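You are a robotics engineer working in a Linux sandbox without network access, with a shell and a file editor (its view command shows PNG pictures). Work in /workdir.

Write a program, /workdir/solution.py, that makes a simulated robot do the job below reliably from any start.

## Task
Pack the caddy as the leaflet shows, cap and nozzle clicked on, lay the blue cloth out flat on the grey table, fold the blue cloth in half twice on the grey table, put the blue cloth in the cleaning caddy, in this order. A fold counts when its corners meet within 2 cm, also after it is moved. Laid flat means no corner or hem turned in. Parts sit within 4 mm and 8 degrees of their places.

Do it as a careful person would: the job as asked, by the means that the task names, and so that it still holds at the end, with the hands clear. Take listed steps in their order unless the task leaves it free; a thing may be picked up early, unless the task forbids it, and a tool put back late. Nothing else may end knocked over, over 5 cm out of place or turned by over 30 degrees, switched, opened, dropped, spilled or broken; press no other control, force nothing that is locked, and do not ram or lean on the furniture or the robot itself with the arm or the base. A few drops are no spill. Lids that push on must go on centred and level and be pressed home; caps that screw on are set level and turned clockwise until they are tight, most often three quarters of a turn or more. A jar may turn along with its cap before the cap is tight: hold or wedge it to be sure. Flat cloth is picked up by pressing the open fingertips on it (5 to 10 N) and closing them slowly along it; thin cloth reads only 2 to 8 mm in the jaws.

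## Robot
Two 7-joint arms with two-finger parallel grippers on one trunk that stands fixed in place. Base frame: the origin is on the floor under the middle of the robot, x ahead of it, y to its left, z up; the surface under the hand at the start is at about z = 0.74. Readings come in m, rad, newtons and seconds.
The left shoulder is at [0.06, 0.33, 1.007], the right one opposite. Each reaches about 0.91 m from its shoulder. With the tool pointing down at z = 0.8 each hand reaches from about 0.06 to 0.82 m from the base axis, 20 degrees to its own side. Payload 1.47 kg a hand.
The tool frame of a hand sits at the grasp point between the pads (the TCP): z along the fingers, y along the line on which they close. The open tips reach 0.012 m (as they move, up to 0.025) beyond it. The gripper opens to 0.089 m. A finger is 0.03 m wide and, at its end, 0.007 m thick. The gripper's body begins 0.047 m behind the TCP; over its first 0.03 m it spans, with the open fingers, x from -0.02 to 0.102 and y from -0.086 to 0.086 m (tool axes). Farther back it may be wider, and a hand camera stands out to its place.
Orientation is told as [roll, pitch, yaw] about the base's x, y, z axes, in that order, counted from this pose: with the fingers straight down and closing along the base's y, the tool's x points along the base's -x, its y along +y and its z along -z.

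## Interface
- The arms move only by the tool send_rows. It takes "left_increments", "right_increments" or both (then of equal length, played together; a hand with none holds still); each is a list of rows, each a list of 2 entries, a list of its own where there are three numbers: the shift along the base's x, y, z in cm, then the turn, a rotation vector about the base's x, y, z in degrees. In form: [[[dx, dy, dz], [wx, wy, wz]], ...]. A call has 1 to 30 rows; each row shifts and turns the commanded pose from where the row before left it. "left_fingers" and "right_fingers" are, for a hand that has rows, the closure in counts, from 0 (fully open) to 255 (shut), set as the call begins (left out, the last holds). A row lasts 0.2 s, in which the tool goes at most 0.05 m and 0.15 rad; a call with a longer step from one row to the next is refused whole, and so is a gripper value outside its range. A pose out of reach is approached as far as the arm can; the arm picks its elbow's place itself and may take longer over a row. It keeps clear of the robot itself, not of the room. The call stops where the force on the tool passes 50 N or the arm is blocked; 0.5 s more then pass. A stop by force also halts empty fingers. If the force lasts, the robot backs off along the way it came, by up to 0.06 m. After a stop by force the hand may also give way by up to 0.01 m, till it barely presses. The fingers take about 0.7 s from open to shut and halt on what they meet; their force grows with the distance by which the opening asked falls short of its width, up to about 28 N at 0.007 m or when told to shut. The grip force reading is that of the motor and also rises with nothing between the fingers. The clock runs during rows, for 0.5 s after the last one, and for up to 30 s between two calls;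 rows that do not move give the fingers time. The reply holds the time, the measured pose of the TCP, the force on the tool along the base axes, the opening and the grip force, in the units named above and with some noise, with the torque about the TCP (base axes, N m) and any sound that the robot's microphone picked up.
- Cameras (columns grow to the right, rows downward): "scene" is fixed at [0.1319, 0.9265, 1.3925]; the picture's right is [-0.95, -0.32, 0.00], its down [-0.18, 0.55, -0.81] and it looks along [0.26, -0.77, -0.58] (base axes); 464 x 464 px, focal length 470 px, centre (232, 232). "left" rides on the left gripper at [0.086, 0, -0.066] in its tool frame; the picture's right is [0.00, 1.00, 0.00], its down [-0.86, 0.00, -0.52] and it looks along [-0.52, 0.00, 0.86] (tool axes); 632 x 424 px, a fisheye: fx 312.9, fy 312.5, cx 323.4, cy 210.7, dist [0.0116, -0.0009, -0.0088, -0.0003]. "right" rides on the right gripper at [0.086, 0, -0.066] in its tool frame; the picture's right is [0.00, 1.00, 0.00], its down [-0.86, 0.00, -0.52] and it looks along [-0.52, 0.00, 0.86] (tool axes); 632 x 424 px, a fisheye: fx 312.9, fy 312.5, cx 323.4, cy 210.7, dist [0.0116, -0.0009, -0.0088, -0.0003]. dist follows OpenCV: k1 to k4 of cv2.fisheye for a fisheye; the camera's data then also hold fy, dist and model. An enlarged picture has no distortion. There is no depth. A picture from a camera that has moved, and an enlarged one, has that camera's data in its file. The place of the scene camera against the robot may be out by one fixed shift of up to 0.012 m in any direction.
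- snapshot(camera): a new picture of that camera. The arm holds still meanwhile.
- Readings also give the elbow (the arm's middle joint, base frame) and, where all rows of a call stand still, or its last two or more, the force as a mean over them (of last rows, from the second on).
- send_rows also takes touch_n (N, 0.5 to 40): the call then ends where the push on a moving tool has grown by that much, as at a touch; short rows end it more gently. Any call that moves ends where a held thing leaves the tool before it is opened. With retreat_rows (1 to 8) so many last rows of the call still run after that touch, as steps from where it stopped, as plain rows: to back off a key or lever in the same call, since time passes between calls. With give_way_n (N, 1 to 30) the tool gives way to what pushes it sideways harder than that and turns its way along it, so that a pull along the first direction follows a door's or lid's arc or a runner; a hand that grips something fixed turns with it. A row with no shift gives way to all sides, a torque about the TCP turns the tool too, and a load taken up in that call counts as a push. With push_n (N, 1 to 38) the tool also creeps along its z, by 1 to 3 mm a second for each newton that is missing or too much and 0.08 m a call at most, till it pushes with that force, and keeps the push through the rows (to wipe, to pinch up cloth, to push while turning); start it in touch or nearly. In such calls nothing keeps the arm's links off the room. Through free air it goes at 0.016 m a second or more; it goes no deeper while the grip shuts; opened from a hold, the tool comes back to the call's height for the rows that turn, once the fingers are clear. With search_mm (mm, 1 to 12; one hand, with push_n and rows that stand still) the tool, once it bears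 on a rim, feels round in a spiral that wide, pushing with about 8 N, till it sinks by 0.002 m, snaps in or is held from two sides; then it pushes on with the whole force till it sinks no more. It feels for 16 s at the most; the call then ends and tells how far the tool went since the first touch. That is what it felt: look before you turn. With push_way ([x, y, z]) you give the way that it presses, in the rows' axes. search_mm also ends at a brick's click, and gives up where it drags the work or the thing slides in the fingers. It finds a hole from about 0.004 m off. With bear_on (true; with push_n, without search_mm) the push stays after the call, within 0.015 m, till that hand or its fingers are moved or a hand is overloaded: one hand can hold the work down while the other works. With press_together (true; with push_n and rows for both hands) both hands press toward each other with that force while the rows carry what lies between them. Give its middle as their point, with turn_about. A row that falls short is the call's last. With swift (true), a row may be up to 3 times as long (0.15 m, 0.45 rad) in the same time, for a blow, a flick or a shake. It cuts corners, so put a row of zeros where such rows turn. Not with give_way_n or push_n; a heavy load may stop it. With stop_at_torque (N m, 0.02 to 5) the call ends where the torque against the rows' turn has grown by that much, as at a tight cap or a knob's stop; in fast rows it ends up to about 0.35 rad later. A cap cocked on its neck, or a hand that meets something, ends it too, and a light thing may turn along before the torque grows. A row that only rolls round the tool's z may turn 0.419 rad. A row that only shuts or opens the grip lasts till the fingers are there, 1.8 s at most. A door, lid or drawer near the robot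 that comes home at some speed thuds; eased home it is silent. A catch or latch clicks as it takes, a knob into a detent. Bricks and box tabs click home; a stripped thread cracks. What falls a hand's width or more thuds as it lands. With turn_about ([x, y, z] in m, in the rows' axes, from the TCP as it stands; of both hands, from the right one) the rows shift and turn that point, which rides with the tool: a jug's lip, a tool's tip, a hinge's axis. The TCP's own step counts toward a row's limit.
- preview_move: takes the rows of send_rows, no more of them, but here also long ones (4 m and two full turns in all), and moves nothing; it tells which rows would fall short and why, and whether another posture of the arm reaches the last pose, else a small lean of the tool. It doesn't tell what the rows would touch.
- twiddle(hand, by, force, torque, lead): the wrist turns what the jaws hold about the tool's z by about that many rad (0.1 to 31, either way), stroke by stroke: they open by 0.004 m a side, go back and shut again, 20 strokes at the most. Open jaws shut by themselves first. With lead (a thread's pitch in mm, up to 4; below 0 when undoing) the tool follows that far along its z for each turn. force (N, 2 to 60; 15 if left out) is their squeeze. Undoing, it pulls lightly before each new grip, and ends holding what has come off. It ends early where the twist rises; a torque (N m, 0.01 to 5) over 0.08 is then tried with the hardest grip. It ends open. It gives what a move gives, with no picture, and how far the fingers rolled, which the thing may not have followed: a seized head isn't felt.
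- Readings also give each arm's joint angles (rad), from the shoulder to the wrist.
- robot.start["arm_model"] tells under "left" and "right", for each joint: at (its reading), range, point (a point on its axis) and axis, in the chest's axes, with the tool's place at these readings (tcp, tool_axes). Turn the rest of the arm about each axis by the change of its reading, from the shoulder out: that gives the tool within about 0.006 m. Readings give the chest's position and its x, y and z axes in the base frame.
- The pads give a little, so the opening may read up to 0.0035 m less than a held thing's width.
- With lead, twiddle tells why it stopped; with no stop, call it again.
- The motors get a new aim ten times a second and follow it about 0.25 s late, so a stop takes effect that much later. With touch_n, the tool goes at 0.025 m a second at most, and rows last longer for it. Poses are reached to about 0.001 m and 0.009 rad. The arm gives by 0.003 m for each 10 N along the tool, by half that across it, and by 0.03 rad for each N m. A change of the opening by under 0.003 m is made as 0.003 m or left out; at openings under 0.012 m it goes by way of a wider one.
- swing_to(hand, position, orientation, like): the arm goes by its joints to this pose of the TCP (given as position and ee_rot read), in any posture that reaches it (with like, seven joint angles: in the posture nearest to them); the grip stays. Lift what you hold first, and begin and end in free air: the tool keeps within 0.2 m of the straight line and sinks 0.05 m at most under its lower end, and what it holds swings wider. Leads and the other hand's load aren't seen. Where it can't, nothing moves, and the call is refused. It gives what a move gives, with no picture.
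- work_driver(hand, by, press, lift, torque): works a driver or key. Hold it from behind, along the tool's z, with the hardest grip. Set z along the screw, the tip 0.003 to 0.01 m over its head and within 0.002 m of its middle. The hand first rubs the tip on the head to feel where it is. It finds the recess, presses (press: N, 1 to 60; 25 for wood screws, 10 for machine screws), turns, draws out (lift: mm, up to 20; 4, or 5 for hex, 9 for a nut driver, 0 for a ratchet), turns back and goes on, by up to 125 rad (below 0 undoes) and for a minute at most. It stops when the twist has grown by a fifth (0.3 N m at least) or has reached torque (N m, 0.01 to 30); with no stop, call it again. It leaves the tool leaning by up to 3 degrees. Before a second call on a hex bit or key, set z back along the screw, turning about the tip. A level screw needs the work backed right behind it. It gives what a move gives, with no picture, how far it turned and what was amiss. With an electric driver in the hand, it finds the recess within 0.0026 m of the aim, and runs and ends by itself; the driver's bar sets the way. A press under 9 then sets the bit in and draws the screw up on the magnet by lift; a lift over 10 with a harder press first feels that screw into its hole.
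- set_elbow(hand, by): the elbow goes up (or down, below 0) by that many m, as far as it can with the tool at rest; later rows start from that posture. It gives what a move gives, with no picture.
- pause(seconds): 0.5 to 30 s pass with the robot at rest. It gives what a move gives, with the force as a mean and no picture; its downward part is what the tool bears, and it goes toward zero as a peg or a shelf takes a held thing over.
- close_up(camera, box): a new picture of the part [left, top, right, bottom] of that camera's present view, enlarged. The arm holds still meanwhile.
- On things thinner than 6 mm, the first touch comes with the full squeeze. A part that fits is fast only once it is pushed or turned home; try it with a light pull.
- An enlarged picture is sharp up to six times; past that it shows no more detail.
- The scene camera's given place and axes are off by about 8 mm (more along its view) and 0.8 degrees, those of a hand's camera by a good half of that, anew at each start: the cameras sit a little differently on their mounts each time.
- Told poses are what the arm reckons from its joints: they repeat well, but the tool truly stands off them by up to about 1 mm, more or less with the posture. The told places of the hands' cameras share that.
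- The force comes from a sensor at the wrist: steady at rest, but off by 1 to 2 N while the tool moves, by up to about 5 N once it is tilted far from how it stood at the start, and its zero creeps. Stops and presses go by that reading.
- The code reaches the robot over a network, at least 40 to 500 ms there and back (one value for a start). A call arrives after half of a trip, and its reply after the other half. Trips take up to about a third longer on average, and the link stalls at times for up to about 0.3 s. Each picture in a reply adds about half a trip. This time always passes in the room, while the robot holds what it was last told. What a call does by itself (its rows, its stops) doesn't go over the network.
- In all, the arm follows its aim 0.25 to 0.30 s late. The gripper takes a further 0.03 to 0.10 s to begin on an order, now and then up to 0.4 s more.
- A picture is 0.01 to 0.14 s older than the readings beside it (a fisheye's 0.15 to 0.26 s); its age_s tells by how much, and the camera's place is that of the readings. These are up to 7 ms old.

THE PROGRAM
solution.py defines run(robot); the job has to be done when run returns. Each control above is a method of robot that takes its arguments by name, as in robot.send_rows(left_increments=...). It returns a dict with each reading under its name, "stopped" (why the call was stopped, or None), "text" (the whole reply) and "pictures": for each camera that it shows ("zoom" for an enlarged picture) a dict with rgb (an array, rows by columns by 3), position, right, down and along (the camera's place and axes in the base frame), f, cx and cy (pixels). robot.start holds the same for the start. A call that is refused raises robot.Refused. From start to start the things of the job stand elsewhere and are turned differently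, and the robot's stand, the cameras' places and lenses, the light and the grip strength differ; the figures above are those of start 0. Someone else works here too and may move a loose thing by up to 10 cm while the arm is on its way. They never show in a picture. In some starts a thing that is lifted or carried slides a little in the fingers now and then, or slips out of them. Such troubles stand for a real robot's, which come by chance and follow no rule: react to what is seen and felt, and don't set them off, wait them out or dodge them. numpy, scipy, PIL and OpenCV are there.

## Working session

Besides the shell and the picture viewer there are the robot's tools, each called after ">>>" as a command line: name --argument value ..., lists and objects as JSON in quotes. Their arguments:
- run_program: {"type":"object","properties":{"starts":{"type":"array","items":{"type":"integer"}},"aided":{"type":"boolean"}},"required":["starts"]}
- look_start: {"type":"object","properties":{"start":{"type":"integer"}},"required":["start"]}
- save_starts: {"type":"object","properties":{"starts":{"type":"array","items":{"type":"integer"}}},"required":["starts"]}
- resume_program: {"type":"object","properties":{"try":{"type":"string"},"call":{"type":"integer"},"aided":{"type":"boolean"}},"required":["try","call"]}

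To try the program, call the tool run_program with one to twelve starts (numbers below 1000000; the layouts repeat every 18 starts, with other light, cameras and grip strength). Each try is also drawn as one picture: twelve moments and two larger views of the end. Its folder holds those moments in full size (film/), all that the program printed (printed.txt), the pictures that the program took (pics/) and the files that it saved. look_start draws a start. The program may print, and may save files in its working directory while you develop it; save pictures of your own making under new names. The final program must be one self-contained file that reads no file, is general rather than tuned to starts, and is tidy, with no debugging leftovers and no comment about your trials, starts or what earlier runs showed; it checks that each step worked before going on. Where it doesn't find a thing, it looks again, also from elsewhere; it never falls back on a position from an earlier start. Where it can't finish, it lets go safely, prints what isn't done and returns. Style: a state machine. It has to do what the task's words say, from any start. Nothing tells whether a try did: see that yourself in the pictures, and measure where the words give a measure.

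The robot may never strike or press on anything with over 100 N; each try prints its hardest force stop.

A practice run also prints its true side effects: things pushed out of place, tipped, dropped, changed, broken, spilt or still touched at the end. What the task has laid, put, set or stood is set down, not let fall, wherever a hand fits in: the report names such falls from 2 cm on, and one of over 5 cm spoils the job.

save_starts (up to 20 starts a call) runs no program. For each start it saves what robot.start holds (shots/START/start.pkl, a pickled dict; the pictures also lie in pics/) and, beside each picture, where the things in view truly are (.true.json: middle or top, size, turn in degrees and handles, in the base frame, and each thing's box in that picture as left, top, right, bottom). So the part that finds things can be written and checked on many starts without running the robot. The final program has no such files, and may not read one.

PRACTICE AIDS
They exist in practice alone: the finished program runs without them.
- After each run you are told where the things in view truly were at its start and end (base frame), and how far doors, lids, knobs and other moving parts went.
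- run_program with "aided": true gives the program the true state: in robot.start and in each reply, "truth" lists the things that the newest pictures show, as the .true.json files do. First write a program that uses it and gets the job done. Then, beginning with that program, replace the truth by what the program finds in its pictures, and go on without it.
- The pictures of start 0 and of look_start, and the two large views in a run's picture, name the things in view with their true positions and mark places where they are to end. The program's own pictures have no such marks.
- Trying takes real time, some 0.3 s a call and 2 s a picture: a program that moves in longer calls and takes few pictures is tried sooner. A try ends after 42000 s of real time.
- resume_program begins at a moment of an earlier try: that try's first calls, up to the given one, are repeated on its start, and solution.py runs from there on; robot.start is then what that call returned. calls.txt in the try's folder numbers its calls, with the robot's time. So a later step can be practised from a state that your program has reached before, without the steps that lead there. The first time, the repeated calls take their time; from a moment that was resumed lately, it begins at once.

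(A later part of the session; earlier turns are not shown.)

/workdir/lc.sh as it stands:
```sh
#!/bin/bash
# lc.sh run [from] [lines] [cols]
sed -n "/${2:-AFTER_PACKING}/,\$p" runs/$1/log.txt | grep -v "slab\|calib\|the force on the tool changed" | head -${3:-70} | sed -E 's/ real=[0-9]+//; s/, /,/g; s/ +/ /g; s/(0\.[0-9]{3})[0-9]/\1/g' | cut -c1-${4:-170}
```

>>> run_program --starts '[6,24,42,60,78,96]' --aided true

```text
start 6: the program ran to its end; ended at 100 s after 51 calls; force stops 0; side effects: none; picture: runs/051_start6/film.png
truly, at the start (base frame, m): cleaning caddy middle [0.459, -0.435, 0.755], turned -161.0 degrees; screen spray middle [0.577, 0.344, 0.811], turned 51.0 degrees; keyboard brush middle [0.483, 0.288, 0.802], turned -76.0 degrees; air blower middle [0.633, 0.223, 0.766], turned -168.0 degrees; spray cap middle [0.352, 0.328, 0.754], turned -169.0 degrees; blower nozzle middle [0.532, 0.311, 0.764], turned 124.0 degrees; blue cloth middle [0.413, -0.066, 0.761], its own corners [[0.434, 0.034, 0.741], [0.351, -0.059, 0.741], [0.374, -0.185, 0.741], [0.496, -0.016, 0.741]], 25% lying open; grey table top [0.595, -0.085, 0.74], turned 90.0 degrees; cleaning caddy top [0.447, -0.401, 0.745], turned -161.0 degrees; parts board middle [0.483, 0.288, 0.753], turned -76.0 degrees
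truly, at the end (base frame, m): cleaning caddy middle [0.459, -0.435, 0.755], turned -161.0 degrees; screen spray middle [0.577, 0.344, 0.811], turned 51.0 degrees; keyboard brush middle [0.483, 0.288, 0.802], turned -76.0 degrees; air blower middle [0.633, 0.223, 0.766], turned -168.0 degrees; spray cap middle [0.352, 0.328, 0.754], turned -169.0 degrees; blower nozzle middle [0.532, 0.311, 0.764], turned 124.0 degrees; blue cloth middle [0.425, -0.01, 0.741], its own corners [[0.248, 0.17, 0.741], [0.257, -0.178, 0.741], [0.606, -0.186, 0.741], [0.599, 0.157, 0.751]], 100% lying open; grey table top [0.595, -0.085, 0.74], turned 90.0 degrees; cleaning caddy top [0.447, -0.401, 0.745], turned -161.0 degrees
0 packed 2 done t=99 open 1.00 top 11 C [[248, 170, 1], [257, -178, 1], [606, -18

start 24: the program ran to its end; ended at 58 s after 33 calls; force stops 0; side effects: none; picture: runs/051_start24/film.png
truly, at the start (base frame, m): cleaning caddy middle [0.459, -0.435, 0.755], turned -161.0 degrees; screen spray middle [0.577, 0.344, 0.811], turned 51.0 degrees; keyboard brush middle [0.483, 0.288, 0.802], turned -76.0 degrees; air blower middle [0.633, 0.223, 0.766], turned -168.0 degrees; spray cap middle [0.352, 0.328, 0.754], turned -169.0 degrees; blower nozzle middle [0.532, 0.311, 0.764], turned 124.0 degrees; blue cloth middle [0.413, -0.066, 0.761], its own corners [[0.434, 0.034, 0.741], [0.351, -0.059, 0.741], [0.374, -0.185, 0.741], [0.496, -0.016, 0.741]], 25% lying open; grey table top [0.595, -0.085, 0.74], turned 90.0 degrees; cleaning caddy top [0.447, -0.401, 0.745], turned -161.0 degrees; parts board middle [0.483, 0.288, 0.753], turned -76.0 degrees
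truly, at the end (base frame, m): cleaning caddy middle [0.459, -0.435, 0.755], turned -161.0 degrees; screen spray middle [0.577, 0.344, 0.811], turned 51.0 degrees; keyboard brush middle [0.483, 0.288, 0.802], turned -76.0 degrees; air blower middle [0.633, 0.223, 0.766], turned -168.0 degrees; spray cap middle [0.352, 0.328, 0.754], turned -169.0 degrees; blower nozzle middle [0.532, 0.311, 0.764], turned 124.0 degrees; blue cloth middle [0.426, -0.019, 0.741], its own corners [[0.247, 0.158, 0.741], [0.26, -0.186, 0.741], [0.607, -0.194, 0.741], [0.596, 0.149, 0.744]], 97% lying open; grey table top [0.595, -0.085, 0.74], turned 90.0 degrees; cleaning caddy top [0.447, -0.401, 0.745], turned -161.0 degrees
0 packed 2 done t=58 open 0.97 top 11 C [[247, 158, 1], [260, -186, 1], [607, -19

start 42: the program ran to its end; ended at 55 s after 33 calls; force stops 0; side effects: none; picture: runs/051_start42/film.png
truly, at the start (base frame, m): cleaning caddy middle [0.459, -0.435, 0.755], turned -161.0 degrees; screen spray middle [0.577, 0.344, 0.811], turned 51.0 degrees; keyboard brush middle [0.483, 0.288, 0.802], turned -76.0 degrees; air blower middle [0.633, 0.223, 0.766], turned -168.0 degrees; spray cap middle [0.352, 0.328, 0.754], turned -169.0 degrees; blower nozzle middle [0.532, 0.311, 0.764], turned 124.0 degrees; blue cloth middle [0.413, -0.066, 0.761], its own corners [[0.434, 0.034, 0.741], [0.351, -0.059, 0.741], [0.374, -0.185, 0.741], [0.496, -0.016, 0.741]], 25% lying open; grey table top [0.595, -0.085, 0.74], turned 90.0 degrees; cleaning caddy top [0.447, -0.401, 0.745], turned -161.0 degrees; parts board middle [0.483, 0.288, 0.753], turned -76.0 degrees; caddy leaflet middle [0.858, -0.056, 0.873], turned -91.0 degrees
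truly, at the end (base frame, m): cleaning caddy middle [0.459, -0.435, 0.755], turned -161.0 degrees; screen spray middle [0.577, 0.344, 0.811], turned 51.0 degrees; keyboard brush middle [0.483, 0.288, 0.802], turned -76.0 degrees; air blower middle [0.633, 0.223, 0.766], turned -168.0 degrees; spray cap middle [0.352, 0.328, 0.754], turned -169.0 degrees; blower nozzle middle [0.532, 0.311, 0.764], turned 124.0 degrees; blue cloth middle [0.426, -0.012, 0.741], its own corners [[0.247, 0.166, 0.741], [0.259, -0.177, 0.741], [0.605, -0.189, 0.741], [0.596, 0.158, 0.743]], 97% lying open; grey table top [0.595, -0.085, 0.74], turned 90.0 degrees; cleaning caddy top [0.447, -0.401, 0.745], turned -161.0 degrees
0 packed 2 done t=55 open 0.97 top 9 C [[247, 166, 1], [259, -177, 1], [605, -189

start 60: the program ran to its end; ended at 95 s after 51 calls; force stops 0; side effects: none; picture: runs/051_start60/film.png
truly, at the start (base frame, m): cleaning caddy middle [0.459, -0.435, 0.755], turned -161.0 degrees; screen spray middle [0.577, 0.344, 0.811], turned 51.0 degrees; keyboard brush middle [0.483, 0.288, 0.802], turned -76.0 degrees; air blower middle [0.633, 0.223, 0.766], turned -168.0 degrees; spray cap middle [0.352, 0.328, 0.754], turned -169.0 degrees; blower nozzle middle [0.532, 0.311, 0.764], turned 124.0 degrees; blue cloth middle [0.413, -0.066, 0.761], its own corners [[0.434, 0.034, 0.741], [0.351, -0.059, 0.741], [0.374, -0.185, 0.741], [0.496, -0.016, 0.741]], 25% lying open; grey table top [0.595, -0.085, 0.74], turned 90.0 degrees; cleaning caddy top [0.447, -0.401, 0.745], turned -161.0 degrees; parts board middle [0.483, 0.288, 0.753], turned -76.0 degrees
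truly, at the end (base frame, m): cleaning caddy middle [0.459, -0.435, 0.755], turned -161.0 degrees; screen spray middle [0.577, 0.344, 0.811], turned 51.0 degrees; keyboard brush middle [0.483, 0.288, 0.802], turned -76.0 degrees; air blower middle [0.633, 0.223, 0.766], turned -168.0 degrees; spray cap middle [0.352, 0.328, 0.754], turned -169.0 degrees; blower nozzle middle [0.532, 0.311, 0.764], turned 124.0 degrees; blue cloth middle [0.427, -0.01, 0.741], its own corners [[0.252, 0.169, 0.748], [0.256, -0.176, 0.741], [0.604, -0.19, 0.741], [0.603, 0.161, 0.741]], 99% lying open; grey table top [0.595, -0.085, 0.74], turned 90.0 degrees; cleaning caddy top [0.447, -0.401, 0.745], turned -161.0 degrees
0 packed 2 done t=94 open 0.99 top 8 C [[252, 169, 8], [256, -176, 1], [604, -190

start 78: the program ran to its end; ended at 218 s after 119 calls; force stops 0; side effects: none; picture: runs/051_start78/film.png
truly, at the start (base frame, m): cleaning caddy middle [0.459, -0.435, 0.755], turned -161.0 degrees; screen spray middle [0.577, 0.344, 0.811], turned 51.0 degrees; keyboard brush middle [0.483, 0.288, 0.802], turned -76.0 degrees; air blower middle [0.633, 0.223, 0.766], turned -168.0 degrees; spray cap middle [0.352, 0.328, 0.754], turned -169.0 degrees; blower nozzle middle [0.532, 0.311, 0.764], turned 124.0 degrees; blue cloth middle [0.413, -0.066, 0.761], its own corners [[0.434, 0.034, 0.741], [0.351, -0.059, 0.741], [0.374, -0.185, 0.741], [0.496, -0.016, 0.741]], 25% lying open; grey table top [0.595, -0.085, 0.74], turned 90.0 degrees; cleaning caddy top [0.447, -0.401, 0.745], turned -161.0 degrees; parts board middle [0.483, 0.288, 0.753], turned -76.0 degrees
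truly, at the end (base frame, m): cleaning caddy middle [0.459, -0.435, 0.755], turned -161.0 degrees; screen spray middle [0.577, 0.344, 0.811], turned 51.0 degrees; keyboard brush middle [0.483, 0.288, 0.802], turned -76.0 degrees; air blower middle [0.634, 0.223, 0.766], turned -168.0 degrees; spray cap middle [0.352, 0.328, 0.754], turned -169.0 degrees; blower nozzle middle [0.532, 0.311, 0.764], turned 124.0 degrees; blue cloth middle [0.469, -0.03, 0.741], its own corners [[0.624, -0.226, 0.741], [0.662, 0.124, 0.741], [0.31, 0.166, 0.741], [0.276, -0.178, 0.741]], 100% lying open; grey table top [0.595, -0.085, 0.74], turned 90.0 degrees; cleaning caddy top [0.447, -0.401, 0.745], turned -161.0 degrees
truly, parts that move: cardboard file low wall top turns from 90 (shut) to 0 (open) degrees: -0 at the start, -0 to -0 on the way, -0 at the end
0 packed 2 done t=218 open 1.00 top 11 C [[624, -226, 1], [662, 124, 1], [310, 166

start 96: the program ran to its end; ended at 61 s after 33 calls; force stops 0; side effects: none; picture: runs/051_start96/film.png
truly, at the start (base frame, m): cleaning caddy middle [0.459, -0.435, 0.755], turned -161.0 degrees; screen spray middle [0.577, 0.344, 0.811], turned 51.0 degrees; keyboard brush middle [0.483, 0.288, 0.802], turned -76.0 degrees; air blower middle [0.633, 0.223, 0.766], turned -168.0 degrees; spray cap middle [0.352, 0.328, 0.754], turned -169.0 degrees; blower nozzle middle [0.532, 0.311, 0.764], turned 124.0 degrees; blue cloth middle [0.413, -0.066, 0.761], its own corners [[0.434, 0.034, 0.741], [0.351, -0.059, 0.741], [0.374, -0.185, 0.741], [0.496, -0.016, 0.741]], 25% lying open; grey table top [0.595, -0.085, 0.74], turned 90.0 degrees; cleaning caddy top [0.447, -0.401, 0.745], turned -161.0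 degrees; parts board middle [0.483, 0.288, 0.753], turned -76.0 degrees
truly, at the end (base frame, m): cleaning caddy middle [0.459, -0.435, 0.755], turned -161.0 degrees; screen spray middle [0.577, 0.344, 0.811], turned 51.0 degrees; keyboard brush middle [0.483, 0.288, 0.802], turned -76.0 degrees; air blower middle [0.633, 0.223, 0.766], turned -168.0 degrees; spray cap middle [0.352, 0.328, 0.754], turned -169.0 degrees; blower nozzle middle [0.532, 0.311, 0.764], turned 124.0 degrees; blue cloth middle [0.427, -0.013, 0.741], its own corners [[0.248, 0.166, 0.741], [0.259, -0.178, 0.741], [0.608, -0.187, 0.741], [0.597, 0.157, 0.743]], 97% lying open; grey table top [0.595, -0.085, 0.74], turned 90.0 degrees; cleaning caddy top [0.447, -0.401, 0.745], turned -161.0 degrees
0 packed 2 done t=61 open 0.97 top 11 C [[248, 166, 1], [259, -178, 1], [608, -18
```

```bash
cd /workdir; for s in 6 60 78; do echo == $s; ./lc.sh 051_start$s AFTER_PACKING 120 200 | grep -v "holds\|STOP\|FIND_CORN\|TAKE_HEM\|HANG_CL"; done
```

```text
== 6
#10 t=12 AFTER_PACKING gaps 88.8 88.8 apart 729 open 0.25 top 70 C [[434,34,1],[351,-59,1],[374,-185,1],[496,-16,1]]
 choose take_hem [('r','C2[-1 -1] s0.76',''),('l','-- s0.43','P')] out 0 [430 -15] #15 top 0.40/1 -- C2; 0.40/1 -- C2; 0.40/1 -- C2;
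 pinch right C2[1 0] s0.21 #17
 pinch left -- s-0.22 #23
#28 t=52 DRAW_OUT gaps 2.4 2.4 apart 238 open 0.07 top 370 C [[235,154,28],[187,-120,36],[197,-146,353],[241,163,335]]
#30 t=59 CHECK_FLAT gaps 49.9 50.4 apart 234 open 0.87 top 34 C [[326,77,1],[259,-173,1],[606,-186,1],[579,161,5]]
 quad len [348 271 353 359] dents [10 10 4 11] tips [14 13 8 7] ['C3[15 7]','--','C1[-3 -3]','C2[ 3 -4]'] #33
 choose take_hem [('l','C3[3 1] s0.69',''),('r','C2[-3 2] s0.85','')] out 0 [430 -15] #38 top 1.71/1 C3 C2; 0.72/1 C2 C1; 0.71/-1 C1 C2;
 pinch left C3[0 2] s0.54 #40
 pinch right C2[0 0] s0.32 #41
#46 t=89 DRAW_OUT gaps 2.4 2.4 apart 317 open 0.09 top 370 C [[188,170,33],[175,-172,37],[197,-190,353],[196,143,369]]
#48 t=95 CHECK_FLAT gaps 49.9 50.4 apart 314 open 1.00 top 11 C [[248,170,1],[257,-178,1],[606,-186,1],[599,157,11]]
 quad len [353 348 353 354] dents [4 7 3 2] tips [5 4 9 4] ['C3[1 8]','C0[-1 -1]','C1[-4 -1]','C2[-1 -2]'] #51
== 60
#10 t=10 AFTER_PACKING gaps 89.0 89.0 apart 730 open 0.25 top 70 C [[434,34,1],[351,-59,1],[374,-185,1],[496,-16,1]]
 choose take_hem [('r','C2[2 1] s0.72',''),('l','-- s0.43','P')] out 0 [430 -15] #15 top 0.40/1 -- C2; 0.40/1 -- C2; 0.40/1 -- C2;
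 pinch right C2[2 0] s0.13 #17
 pinch left -- s-0.31 #23
#28 t=49 DRAW_OUT gaps 2.6 2.6 apart 244 open 0.09 top 370 C [[235,146,24],[180,-129,37],[197,-156,355],[240,166,342]]
#30 t=56 CHECK_FLAT gaps 50.6 49.9 apart 241 open 0.93 top 31 C [[319,123,1],[258,-181,1],[606,-191,1],[588,157,4]]
 quad len [348 321 352 353] dents [35 13 4 4] tips [ 6 40 7 4] ['C3[3 3]','--','C1[-5 -4]','C2[-2 -2]'] #33
 choose take_hem [('l','C3[-1 0] s0.63',''),('r','C2[1 2] s0.75','')] out 0 [430 -15] #38 top 1.61/1 C3 C2; 0.94/-1 C1 C2; 0.93/1 C2 C1;
 pinch left C3[0 2] s0.58 #40
 pinch right C2[-1 0] s0.58 #41
#46 t=84 DRAW_OUT gaps 2.6 2.6 apart 322 open 0.08 top 370 C [[190,166,35],[176,-173,37],[197,-195,353],[197,162,355]]
#48 t=90 CHECK_FLAT gaps 50.6 50.6 apart 318 open 0.99 top 8 C [[252,169,8],[256,-176,1],[604,-190,1],[603,161,1]]
 quad len [355 348 352 356] dents [3 5 4 1] tips [5 4 7 4] ['C3[-3 3]','C0[-7 -1]','C1[-6 -4]','C2[-3 -2]'] #51
== 78
#10 t=10 AFTER_PACKING gaps 88.8 88.8 apart 729 open 0.25 top 70 C [[434,34,1],[351,-59,1],[374,-185,1],[496,-16,1]]
 choose take_hem [('r','C2[ 2 -1] s0.72',''),('l','-- s0.47','P')] out 0 [430 -20] #15 top 0.41/1 -- C2; 0.40/1 -- C2; 0.40/1 -- C2;
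 pinch right C2[2 0] s0.02 #17
 pinch left -- s-0.34 #23
#28 t=46 DRAW_OUT gaps 2.2 2.2 apart 235 open 0.10 top 371 C [[233,132,51],[185,-104,40],[196,-155,354],[251,118,329]]
#30 t=52 CHECK_FLAT gaps 50.0 50.0 apart 231 open 0.77 top 44 C [[370,135,1],[262,-146,1],[605,-194,1],[588,79,1]]
 quad len [334 290 343 287] dents [23 3 5 22] tips [30 26 8 7] ['--','--','C1[-5 -6]','C2[-9 -6]'] #33
 choose take_hem [('l','C1[-1 -2] s0.56',''),('r','C2[ 1 -1] s0.45','')] out 174 [470 -15] #38 top 0.76/-1 C1 C2; 0.47/1 -- C1; 0.47/1 -- C1;
 pinch left C1[ 0 -1] s-0.28 #40
 pinch right C2[-1 -2] s-0.21 #41
#46 t=82 DRAW_OUT gaps 2.2 0.0 apart 349 open 0.14 top 371 C [[786,156,43],[731,153,356],[695,115,63],[689,86,1]]
#48 t=87 CHECK_FLAT gaps 50.3 50.0 apart 345 open 0.42 top 58 C [[663,108,23],[333,186,1],[582,132,1],[659,75,1]]
 quad len [372 116 301 210] dents [ 7 2 36 17] tips [21 2 45 35] ['--','C1[-1 -3]','--','--'] #53
 choose take_hem [('l','C1[-2 0] s0.24',''),('r','-- s0.45','P')] out 0 [430 -20] #58 top 0.33/1 -- --; 0.32/1 -- --; 0.31/1 C1 --;
 pinch left C1[-1 1] s-0.12 #60
 pinch right -- s0.03 #61
#66 t=117 BRUSH_OUT gaps 3.0 3.0 apart 222 open 0.13 top 378 C [[134,-168,305],[195,112,353],[194,-22,70],[239,-190,152]]
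 B0 open 0.15 top 387 C [[470,-117,313],[531,157,360],[510,19,77],[573,-145,162]]
 B1 open 0.14 top 328 C [[370,-122,255],[430,157,302],[415,20,19],[467,-140,102]]
 B2 open 0.14 top 302 C [[209,-121,230],[270,157,276],[264,18,1],[300,-140,74]]
#70 t=126 DRAW_OUT gaps 3.0 3.0 apart 218 open 0.13 top 384 C [[137,-118,309],[197,158,357],[210,20,73],[242,-142,158]]
#72 t=132 CHECK_FLAT gaps 50.3 50.7 apart 219 open 0.54 top 33 C [[556,-184,6],[577,148,22],[305,18,1],[480,-130,1]]
 quad len [345 320 104 358] dents [ 1 37 3 22] tips [12 43 7 23] ['C1[-1 6]','--','--','--'] #77
 choose take_hem [('r','C2[3 0] s0.71',''),('l','-- s0.87','P')] out 174 [470 -15] #82 top 0.42/-1 -- C2; 0.42/-1 -- C2; 0.39/-1 C2 --;
 pinch right C2[2 1] s0.06 #84
 pinch left -- s0.24 #85
#90 t=157 DRAW_OUT gaps 2.2 2.2 apart 229 open 0.10 top 368 C [[745,118,21],[677,74,316],[691,-166,360],[686,-128,19]]
#92 t=163 CHECK_FLAT gaps 50.3 50.7 apart 226 open 0.76 top 35 C [[668,73,1],[331,74,9],[297,-172,3],[650,-168,1]]
 quad len [340 312 358 244] dents [10 7 5 5] tips [ 9 13 9 5] ['C0[-13 -1]','--','C2[-7 -7]','C3[-2 -5]'] #95
 choose take_hem [('l','C2[-1 -3] s0.78',''),('r','C3[2 1] s0.49','')] out 174 [470 -15] #100 top 0.87/-1 C2 C3; 0.67/-1 C0 --; 0.64/1 C3 C2;
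 #101 send_rows TEXT left hand out of reach,approached as far as the arm can: row 11 (row 11: the arm would meet the other arm; short by 0.016 m and 0.017 rad)
 NOT ARRIVED left [16.4 30.5 25.7] q [ 1.011 0.267 0.047 1.957 -0.073 0.883 1.134] want [ 1.0924 0.383 0.000 1.8579 -0.000 0.899 1.1374]
 NOT ARRIVED right [-173.2 1.6 108.2] q [-0.225 -0.349 0.559 2.421 0.473 0.785 -1.375] want [ 0.297 0.536 0. 1.6215 0. 0.983 -2.9307]
 pinch left C2[-2 -1] s-0.12 #104
 pinch right C3[ 0 -1] s-0.22 #105
#110 t=197 BRUSH_OUT gaps 2.2 2.2 apart 316 open 0.09 top 370 C [[692,-224,31],[735,124,33],[728,130,353],[686,-198,339]]
 B0 open 0.14 top 377 C [[383,-195,40],[402,153,39],[388,163,360],[346,-162,349]]
 B1 open 0.15 top 318 C [[415,-198,1],[457,152,1],[487,152,301],[445,-172,289]]
 B2 open 0.31 top 292 C [[522,-207,6],[561,141,3],[649,136,275],[604,-187,263]]
#114 t=208 DRAW_OUT gaps 2.2 2.2 apart 312 open 0.10 top 372 C [[690,-227,34],[716,123,35],[729,127,356],[688,-197,342]]
#116 t=214 CHECK_FLAT gaps 50.7 49.6 apart 313 open 1.00 top 11 C [[624,-226,1],[662,124,1],[310,166,1],[276,-178,1]]
 quad len [355 353 352 354] dents [2 2 9 3] tips [5 1 9 4] ['C1[0 0]','C2[ 0 -1]','C3[-1 -9]','C0[ 0 -2]'] #119
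```

```bash
cd /workdir; grep -h "CHECK_SECOND_FOLD\|FINISH" runs/04[6-9]*/log.txt | grep SPREAD | sed -E 's/.* (CHECK_SECOND_FOLD|FINISH).*SPREAD/\1/; s/ at .*//' | awk '{print}' | cut -c1-110 | grep -v FINISH | sort -k5 -n | tail -22
```

```text
CHECK_SECOND_FOLD xy 6 3d 15 [[1, -2, 1], [-2, 1, 11], [-2, 1, 14], [4, -1, 0]]
CHECK_SECOND_FOLD xy 7 3d 15 [[-1, 0, 1], [-3, 2, 14], [1, 0, 14], [4, -1, 0]]
CHECK_SECOND_FOLD xy 8 3d 15 [[-4, -1, 2], [-1, 2, 6], [4, -2, 15], [0, 1, 0]]
CHECK_SECOND_FOLD xy 8 3d 16 [[0, -3, 2], [-1, 5, 6], [-1, 1, 15], [3, -3, 0]]
CHECK_SECOND_FOLD xy 13 3d 17 [[-3, 4, 1], [-3, -4, 12], [2, -7, 11], [4, 6, 0]]
CHECK_SECOND_FOLD xy 8 3d 17 [[-6, 1, 2], [3, 1, 11], [1, 0, 17], [3, -2, 0]]
CHECK_SECOND_FOLD xy 10 3d 18 [[-4, -4, 1], [-2, 4, 16], [6, -4, 16], [-1, 3, 0]]
CHECK_SECOND_FOLD xy 10 3d 18 [[-5, 1, 1], [-1, -3, 10], [5, -3, 15], [0, 6, 0]]
CHECK_SECOND_FOLD xy 7 3d 18 [[-2, -3, 3], [0, -1, 18], [3, 2, 17], [0, 0, 0]]
CHECK_SECOND_FOLD xy 13 3d 19 [[-1, -2, 1], [-5, 4, 5], [-3, -3, 15], [8, 2, 0]]
CHECK_SECOND_FOLD xy 13 3d 19 [[-1, -3, 1], [-5, 4, 5], [-3, -3, 16], [8, 2, 0]]
CHECK_SECOND_FOLD xy 13 3d 19 [[1, 0, 3], [-6, 0, 14], [-3, 1, 15], [7, -2, 0]]
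CHECK_SECOND_FOLD xy 14 3d 19 [[-4, 3, 3], [2, -2, 14], [5, -6, 13], [-4, 5, 0]]
CHECK_SECOND_FOLD xy 13 3d 22 [[-4, 2, 8], [-4, 1, 18], [0, -4, 19], [9, 0, 0]]
CHECK_SECOND_FOLD xy 16 3d 22 [[-6, 5, 2], [-3, -3, 7], [6, -6, 18], [3, 6, 0]]
CHECK_SECOND_FOLD xy 21 3d 22 [[2, -5, 0], [-2, -4, 3], [1, -6, 9], [-1, 15, 0]]
CHECK_SECOND_FOLD xy 20 3d 25 [[-6, 2, 3], [-5, -1, 10], [14, -2, 19], [-3, -1, 0]]
CHECK_SECOND_FOLD xy 20 3d 27 [[-6, 2, 6], [-5, -1, 12], [14, -2, 21], [-3, 1, 0]]
CHECK_SECOND_FOLD xy 22 3d 27 [[-7, 1, 2], [-4, 0, 7], [15, -1, 18], [-3, 1, 0]]
CHECK_SECOND_FOLD xy 24 3d 28 [[2, 1, 25], [0, -1, 0], [-10, -9, 1], [7, 8, 17]]
CHECK_SECOND_FOLD xy 26 3d 31 [[-8, 1, 2], [-5, -1, 6], [18, -1, 20], [-4, 0, 0]]
CHECK_SECOND_FOLD xy 42 3d 46 [[-6, 1, 0], [-3, 4, 2], [-4, -22, 3], [12, 18, 23]]
```

```bash
cd /workdir; sed -n 200,531p src/g_pack.py
```

```text
    def see_part(self, hand, expected):
        """The exact place of the part, looked for where it should be and then in the whole view."""
        for points in (expected.rings(), None):
            view = self.cameras.look(hand, points, 0.025)
            if np.linalg.norm(expected.centre - seat_of(self.part, self.room).centre) < 0.045:
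                seen = self.see_seated(view)
                if seen is not None:
                    return seen
            rivals = {self.part, CAP} if self.part is SPRAY else {self.part}
            leads = [m for m in sightings(rivals, view, self.room, expected.centre) if m[0].part is self.part]
            leads = leads[:3] + [by_edges(expected, view)] * (points is not None)
            places = [(pin_down(matches, view, self.room), matches[0].score) for matches in leads if matches]
            best, _ = max(places, default=(replace(expected, score=0.0), 0), key=lambda pair: pair[0].score + 1.5 * pair[1]
                          - 2.5 * min(np.linalg.norm(pair[0].centre - expected.centre), 0.1))
            if self.part is BRUSH:
                best = self.see_brush_askew(best, expected, view) or best
            if best.score > self.part.fair_fit:
                self.see_surroundings(view, best)
                return best if points is not None else replace(best, score=0.0)
        return None

    def see_brush_askew(self, best, expected, view):
        """The brush as it leans in the board's or the caddy's hole, unless the best fit so far has it upright in there."""
        for slab, own in ((BOARD, np.zeros(3)), (CADDY, [*HOLES[BRUSH][:2], 0])):
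            near = slab in self.room.slabs and np.linalg.norm((self.room.slabs[slab].place(own) - expected.centre)[:2]) < 0.04
            if near and self.confirm_slab(slab, view, best.cover(view)):
                hole = self.room.slabs[slab].place(own)
                if best.score > BRUSH.fair_fit and best.tilt < 0.1 and np.linalg.norm((best.centre - hole)[:2]) < 0.005:
                    return None
                askew = askew_in(hole, BRUSH, view)
                return askew if askew.score > best.score - 0.03 and askew.tilt > 0.1 else None
        return None

    def see_surroundings(self, view, seen):
        """Sets right what a close view of a part shows of the board and of the other loose parts."""
        if BOARD in self.room.slabs:
            self.confirm_slab(BOARD, view, seen.cover(view))
        for part in set(self.room.parts) - self.room.packed - {seen.part}:
            if ruled_out(self.room.parts[part], view, seen):
                del self.room.parts[part]

    def plan(self):
        patience = 1 - min(self.attempts[f"move the {self.part.name} on"], 3) / 3
        return Planner(self.body, self.room, self.part, self.failed).plan(self.room.parts[self.part], patience)

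    def reach_for_part(self):
        """Brings a hand before the part and has a close look; goes on when the plan still holds after it."""
        self.attempt(f"reach the {self.part.name}", 16)
        expected, trip = self.room.parts[self.part], self.plan()
        if trip is None:
            hand = "left" if expected.centre[1] > 0 else "right"
            goal = self.viewpoint(hand, expected.centre)
        else:
            hand, goal = trip.hand, (stand_off(trip.pick.p, trip.pick.R), trip.pick.R)
        self.park(other(hand))
        if not self.travel({hand: goal}, gaps={hand: FULL_GAP}) and trip is not None:
            self.failed.append((hand, trip.pick.p, trip.pick.R))
            return self.reach_for_part
        seen = self.see_part(hand, expected)
        if seen is None:
            self.false_leads.append(expected.centre)
            self.failed += [(hand, trip.pick.p, trip.pick.R)] if trip else []
            return self.find_part
        self.room.parts[self.part] = seen
        if self.is_seated(seen):
            return self.note_packed
        self.trip = self.plan()
        if self.trip is None:
            return self.make_room if seen.score else self.reach_for_part
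        pick = self.trip.pick
        ready = seen.score and self.trip.hand == hand and self.body.is_at(hand, stand_off(pick.p, pick.R), pick.R, 0.035)
        return self.grasp_part if ready else self.reach_for_part

    def viewpoint(self, hand, point):
        """An easy pose from which the hand's camera has that point near the middle of its picture."""
        arm = self.body.arms[hand]
        R = np.array([tool_axes(azimuth, lean) for azimuth in np.arange(12) * np.pi / 6 for lean in (0.15, 0.5)])
        p = at_height(point, max(point[2], TABLE + 0.03)) - 0.12 * R[..., 2]
        q = arm.postures(p, R)
        effort = np.nan_to_num(np.abs(q - self.body.joints(hand)).sum(1))
        best = np.argmax(np.minimum(arm.slack(q), 0.4) - 0.02 * effort)
        return p[best], R[best]

    def make_room(self):
        """Pushes the board a little away from a part that lies too close to it for a finger."""
        placed, board = self.room.parts[self.part], self.room.slabs.get(BOARD)
        self.attempt(f"get at the {self.part.name}", 3)
        beside = board is not None and (np.abs(board.own(placed.centre)[:2]) < BOARD.outline[2, :2] + 0.05).all()
        if not beside or placed.centre[2] - placed.part.rise(placed.axis) > TABLE + 0.006:
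            return self.find_part
        x, y, _ = board.own(placed.centre)
        places = [y + way * (placed.part.length / 2 + apart) for way, apart in product((-1, 1), (0.025, 0.05))]
        self.push_board(np.sign(x), {along: abs(along - y) + 5 * along ** 2 for along in places}, 0.034)
        return self.find_part

    def is_seated(self, placed):
        seat = seat_of(placed.part, self.room)
        return np.linalg.norm(placed.centre - seat.centre) < 0.005 and angle(placed.axis, seat.axis) < 0.12

    def holds_part(self):
        width = self.trip.grip.width(self.part)
        return 0.7 * width < self.body.gap(self.trip.hand) < width + 0.003

    def grasp_part(self):
        hand, pick, placed = self.trip.hand, self.trip.pick, self.room.parts[self.part]
        self.attempt(f"pick up the {self.part.name}", 9)
        before = pick.p - 0.03 * pick.R[:, 2]
        self.body.follow(self.body.through({hand: [(stand_off(pick.p, pick.R), pick.R), (before, None)]}, 0.015),
                         {hand: pick.opening})
        self.body.move(hand, pick.p, pick.R, step=0.005, touch_n=4)
        if self.body.is_at(hand, pick.p, pick.R, 0.0025):
            self.body.still([hand], 1, {hand: 0})
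            if self.holds_part():
                p, R = self.body.pose(hand)
                self.held = Placed(self.part, (placed.centre - p) @ R * [1, 0, 1], unit(placed.axis @ R * [1, 0, 1]))
                return self.carry_part
        self.failed.append((hand, pick.p, pick.R))
        self.let_go(hand, pick.opening)
        return self.reach_for_part

    def let_go(self, hand, opening):
        p, R = self.body.pose(hand)
        self.body.still([hand], 1, {hand: opening})
        self.body.follow(self.body.through({hand: [(p - 0.03 * R[:, 2], R), (stand_off(p, R, 0.01), R)]}, 0.015))

    def in_hand(self):
        p, R = self.body.pose(self.trip.hand)
        return Placed(self.part, p + R @ self.held.centre, R @ self.held.axis)

    def pose_for(self, target, R):
        """The tool pose, turned as little as may be from R, that has the held part at the target."""
        axis = R @ self.held.axis
        R = turn(unit(np.cross(axis, target.axis)) * angle(axis, target.axis)) @ R
        return target.centre - R @ self.held.centre, R

    def carry_to(self, p, R):
        return self.travel({self.trip.hand: (p, R)}, self.held.rings(8).reshape(-1, 3), but=(self.part,))

    def carry_part(self):
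        """Takes the part before its seat or over its stopover; a low hand first has a look at the seat from above."""
        trip, hand = self.trip, self.trip.hand
        self.attempt(f"carry the {self.part.name}", 14)
        if trip.final and is_low(trip.place.R):
            R = np.array([tool_axes(azimuth_of(np.cross(UP, trip.place.R[:, 1])), lean) for lean in (0.35, 0.1, -0.15, -0.35)])
            mouth, arm = trip.target.at(ENTRY[self.part]), self.body.arms[hand]
            p = mouth - R @ [0.05, 0, 0.12]
            steepest = np.minimum(arm.slack(arm.postures(p, R)), 0.08).argmax()
            arrived = self.carry_to(p[steepest], R[steepest])
            if arrived and self.holds_part() and not self.see_seat(self.cameras.look(hand, mouth, 0.075)):
                return self.find_seat
        target = seat_of(self.part, self.room) if trip.final else trip.target
        p, R = self.pose_for(target, trip.place.R)
        goal = stand_off(p, R, ENTRY[self.part] + 0.02) if trip.final else p + 0.03 * UP
        arrived = self.holds_part() and self.carry_to(goal, R)
        if not self.holds_part():
            return self.part_dropped
        if not arrived:
            self.failed.append((hand, trip.place.p, trip.place.R))
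            return self.replan_carry
        return self.aim_part if trip.final else self.set_part_down

    def replan_carry(self, well_held=True):
        """Finds another end for the trip; a part that won't go in is put down, to be taken afresh."""
        to_seat = well_held and self.attempts[f"seat the {self.part.name}"] % 3 != 2 and self.base_is_packed()
        trip = Planner(self.body, self.room, self.part, self.failed).onward(self.trip, to_seat)
        if trip is None:
            raise GiveUp(f"found nowhere to put the {self.part.name}")
        self.trip = trip
        return self.carry_part

    def base_is_packed(self):
        return self.part not in BASES or BASES[self.part][0] in self.room.packed

    def part_dropped(self):
        self.room.parts[self.part] = Placed(self.part, at_height(self.in_hand().centre, TABLE + self.part.radius), heading(0))
        self.false_leads, self.held = [], None
        return self.find_part

    def feel_down(self, hand, p, R):
        """Lowers the hand towards a pose till it meets something, and tells how far above the pose that was."""
        self.body.move(hand, p - 0.002 * UP, R, step=0.003, touch_n=3)
        return self.body.at(hand)[2] - p[2]

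    def press(self, hand, force, rows, **options):
        """Bears down with that force, and notes the click of a part that goes home."""
        reply = self.body.still([hand], rows, push_n=force, push_way=[0, 0, -1], **options)
        self.clicked |= any(sound in reply["text"] for sound in ("snap", "click"))

    def set_part_down(self):
        hand, target = self.trip.hand, self.trip.target
        self.attempts[f"move the {self.part.name} on"] += 1
        p, R = self.pose_for(target, self.trip.place.R)
        self.body.move(hand, p + 0.012 * UP, R, step=0.01)
        if self.feel_down(hand, p, R) < -0.0015:
            self.press(hand, 2, 2)
        self.release()
        return self.reach_for_part if self.base_is_packed() else self.next_part

    def release(self):
        self.room.parts[self.part], self.held = self.in_hand(), None
        self.let_go(self.trip.hand, self.trip.place.opening)

    def see_held(self, view):
        """Finds how the part sits in the fingers by now: it can only have slid and turned along the pads."""
        (p, R), expected = view.tool, self.in_hand()
        turns = np.array([R[:, 1] / 0.002, np.cross(expected.axis, R[:, 1]) / 0.015])
        seen = fit_outline(expected, view, R.T / [[0.0015], [0.0002], [0.0015]], turns)
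        if seen.score > 0.45:
            self.held = Placed(self.part, (seen.centre - p) @ R, seen.axis @ R)
        return seen

    def see_seat(self, view):
        """Finds the caddy, or the bottle that takes the part, where it was expected."""
        in_place = self.confirm_slab(CADDY, view, self.in_hand().cover(view))
        if self.part not in BASES:
            return in_place
        base = fit_outline(self.room.parts[BASES[self.part][0]], view, UP[None] / 0.0005, np.eye(3)[:2] / 0.01,
                           floor=CADDY_TOP + 0.003, hidden=self.in_hand().cover(view))
        if base.score > 0.5:
            self.room.parts[base.part] = base
        return base.score > 0.5 or in_place and shows_shoulder(base, view)

    def aim_part(self):
        """Looks at the part in the hand and at its seat, which may have been moved meanwhile."""
        hand, seat = self.trip.hand, seat_of(self.part, self.room)
        view = self.cameras.look(hand, np.concatenate([seat.rings(), self.in_hand().rings()]), 0.035)
        if self.see_held(view).score < 0.3 and self.part is CAP and wrong_way_round(self.in_hand(), view):
            return self.replan_carry(well_held=False)
        return self.seat_part if is_low(view.tool[1]) or self.see_seat(view) else self.find_seat

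    def find_seat(self):
        """Looks for the caddy from high up; a bottle that has left it is no longer counted as packed."""
        hand = self.trip.hand
        self.attempt(f"see where the {self.part.name} goes", 6)
        self.carry_to(*overhead(*self.room.slabs[CADDY].centre[:2], 1.2))
        view = self.cameras.look(hand)
        if self.see_slab(CADDY, view) and self.part in BASES and not shows_shoulder(self.room.parts[BASES[self.part][0]], view):
            self.room.packed.discard(BASES[self.part][0])
        return self.replan_carry if self.holds_part() else self.part_dropped

    def seat_part(self):
        """Feels the part into its place, searching round where it lands on the rim, and presses a push fit home."""
        hand, seat, entry = self.trip.hand, seat_of(self.part, self.room), ENTRY[self.part]
        tries, pushed_on = self.attempt(f"seat the {self.part.name}", 7), self.part in BASES
        p, R = self.pose_for(seat, self.trip.place.R)
        above = p + (entry + 0.004) * UP
        self.body.follow(self.body.through({hand: [(above + 0.008 * UP, R), (above, None), (above, None)]}, 0.02))
        if not self.holds_part():
            return self.part_dropped

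        def on_rim():
            return not self.clicked and self.body.at(hand)[2] - p[2] > 0.7 * entry

        self.clicked = False
        met = self.feel_down(hand, p, R) > -0.0012 or not pushed_on
        if met and self.part is NOZZLE:
            self.push_home(hand)
        if met and (on_rim() or self.part is NOZZLE and not self.clicked):
            self.press(hand, 36 if pushed_on else 8, 3, search_mm=5)
        if met and pushed_on:
            self.push_home(hand)
        elif met and self.body.at(hand)[2] - p[2] > 0.0015:
            self.press(hand, 5, 2)
        if not met or on_rim():
            self.body.move(hand, above + 0.015 * UP, R, step=0.01)
            self.failed += [(hand, self.trip.place.p, self.trip.place.R)] * (tries > 1)
            return self.find_seat
        self.release()
        return self.check_seat

    def push_home(self, hand):
        """Pushes hard unless the part has clicked already, and takes the load off again."""
        if not self.clicked:
            self.press(hand, 37, 6)
        if self.body.force(hand)[2] > 5:
            self.press(hand, 2, 2)

    def check_seat(self):
        """Looks whether the part is in its place; for a push fit it is the click that counts."""
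        hand, seat = self.trip.hand, seat_of(self.part, self.room)
        self.body.still([hand], 1, {hand: FULL_GAP})
        seen = self.see_seated(self.cameras.look(hand, seat.rings(), 0.04))
        if seen is None and self.part not in BASES:
            return self.reach_for_part
        self.room.parts[self.part] = seen or seat_of(self.part, self.room)
        return self.note_packed

    def note_packed(self):
        if self.part in BASES and not self.clicked:
            return self.press_home
        self.room.packed.add(self.part)
        self.clicked = False
        return self.next_part

    def press_home(self):
        """Sets a part that hasn't clicked yet upright between the pads, from two sides, and presses on its top."""
        hand, seat, arm = "right", seat_of(self.part, self.room), self.body.arms["right"]
        self.attempt(f"click the {self.part.name} on", 4)
        R = np.array([tool_axes(azimuth) for azimuth in np.arange(12) * np.pi / 6])
        width = 2 * self.part.radius
        p = seat.at(0.006) + tip_length(width) * UP
        slack = arm.slack(arm.postures(np.array([p] * 12), R))
        best = np.argmax(np.min([np.roll(slack, by) for by in range(4)], axis=0))
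        self.park("left")
        self.body.move(hand, self.body.at(hand) + 0.02 * UP)
        if not self.travel({hand: (p + 0.06 * UP, R[best])}, gaps={hand: FULL_GAP}):
            return self.reach_for_part
        for turned, last in ((R[best], False), (R[best - 3], True)):
            self.body.move(hand, p + 0.06 * UP, turned)
            if not self.body.move(hand, p + 0.004 * UP, turned, step=0.005, touch_n=4)["stopped"]:
                self.body.still([hand], 1, {hand: 0})
            is_there = abs(self.body.gap(hand) - width) < 0.004
            if is_there and last:
                self.press(hand, 18, 3)
                self.press(hand, 2, 2)
            self.let_go(hand, FULL_GAP)
            if not is_there:
                return self.find_base
        p = seat.at(self.part.length) + tip_length(0) * UP + 0.0035 * turned[:, 1] * (self.part is NOZZLE)
        self.body.move(hand, p + 0.025 * UP, gap=0, step=0.002)
        if self.feel_down(hand, p - 0.003 * UP, turned) > 0:
            self.push_home(hand)
            self.clicked |= abs(self.body.at(hand)[2] - p[2]) < 0.0015
        self.body.move(hand, p + 0.04 * UP, turned, step=0.02)
        self.trip = replace(self.trip, hand=hand)
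        return self.check_seat

    def find_base(self):
        """The fingers didn't find the part on its bottle: either the caddy has been moved, or the part has come off."""
        before = seat_of(self.part, self.room).centre
        self.see_slab(CADDY, self.look_down_on(*before[:2]))
        return self.press_home if np.linalg.norm(seat_of(self.part, self.room).centre - before) > 0.005 else self.find_part
```

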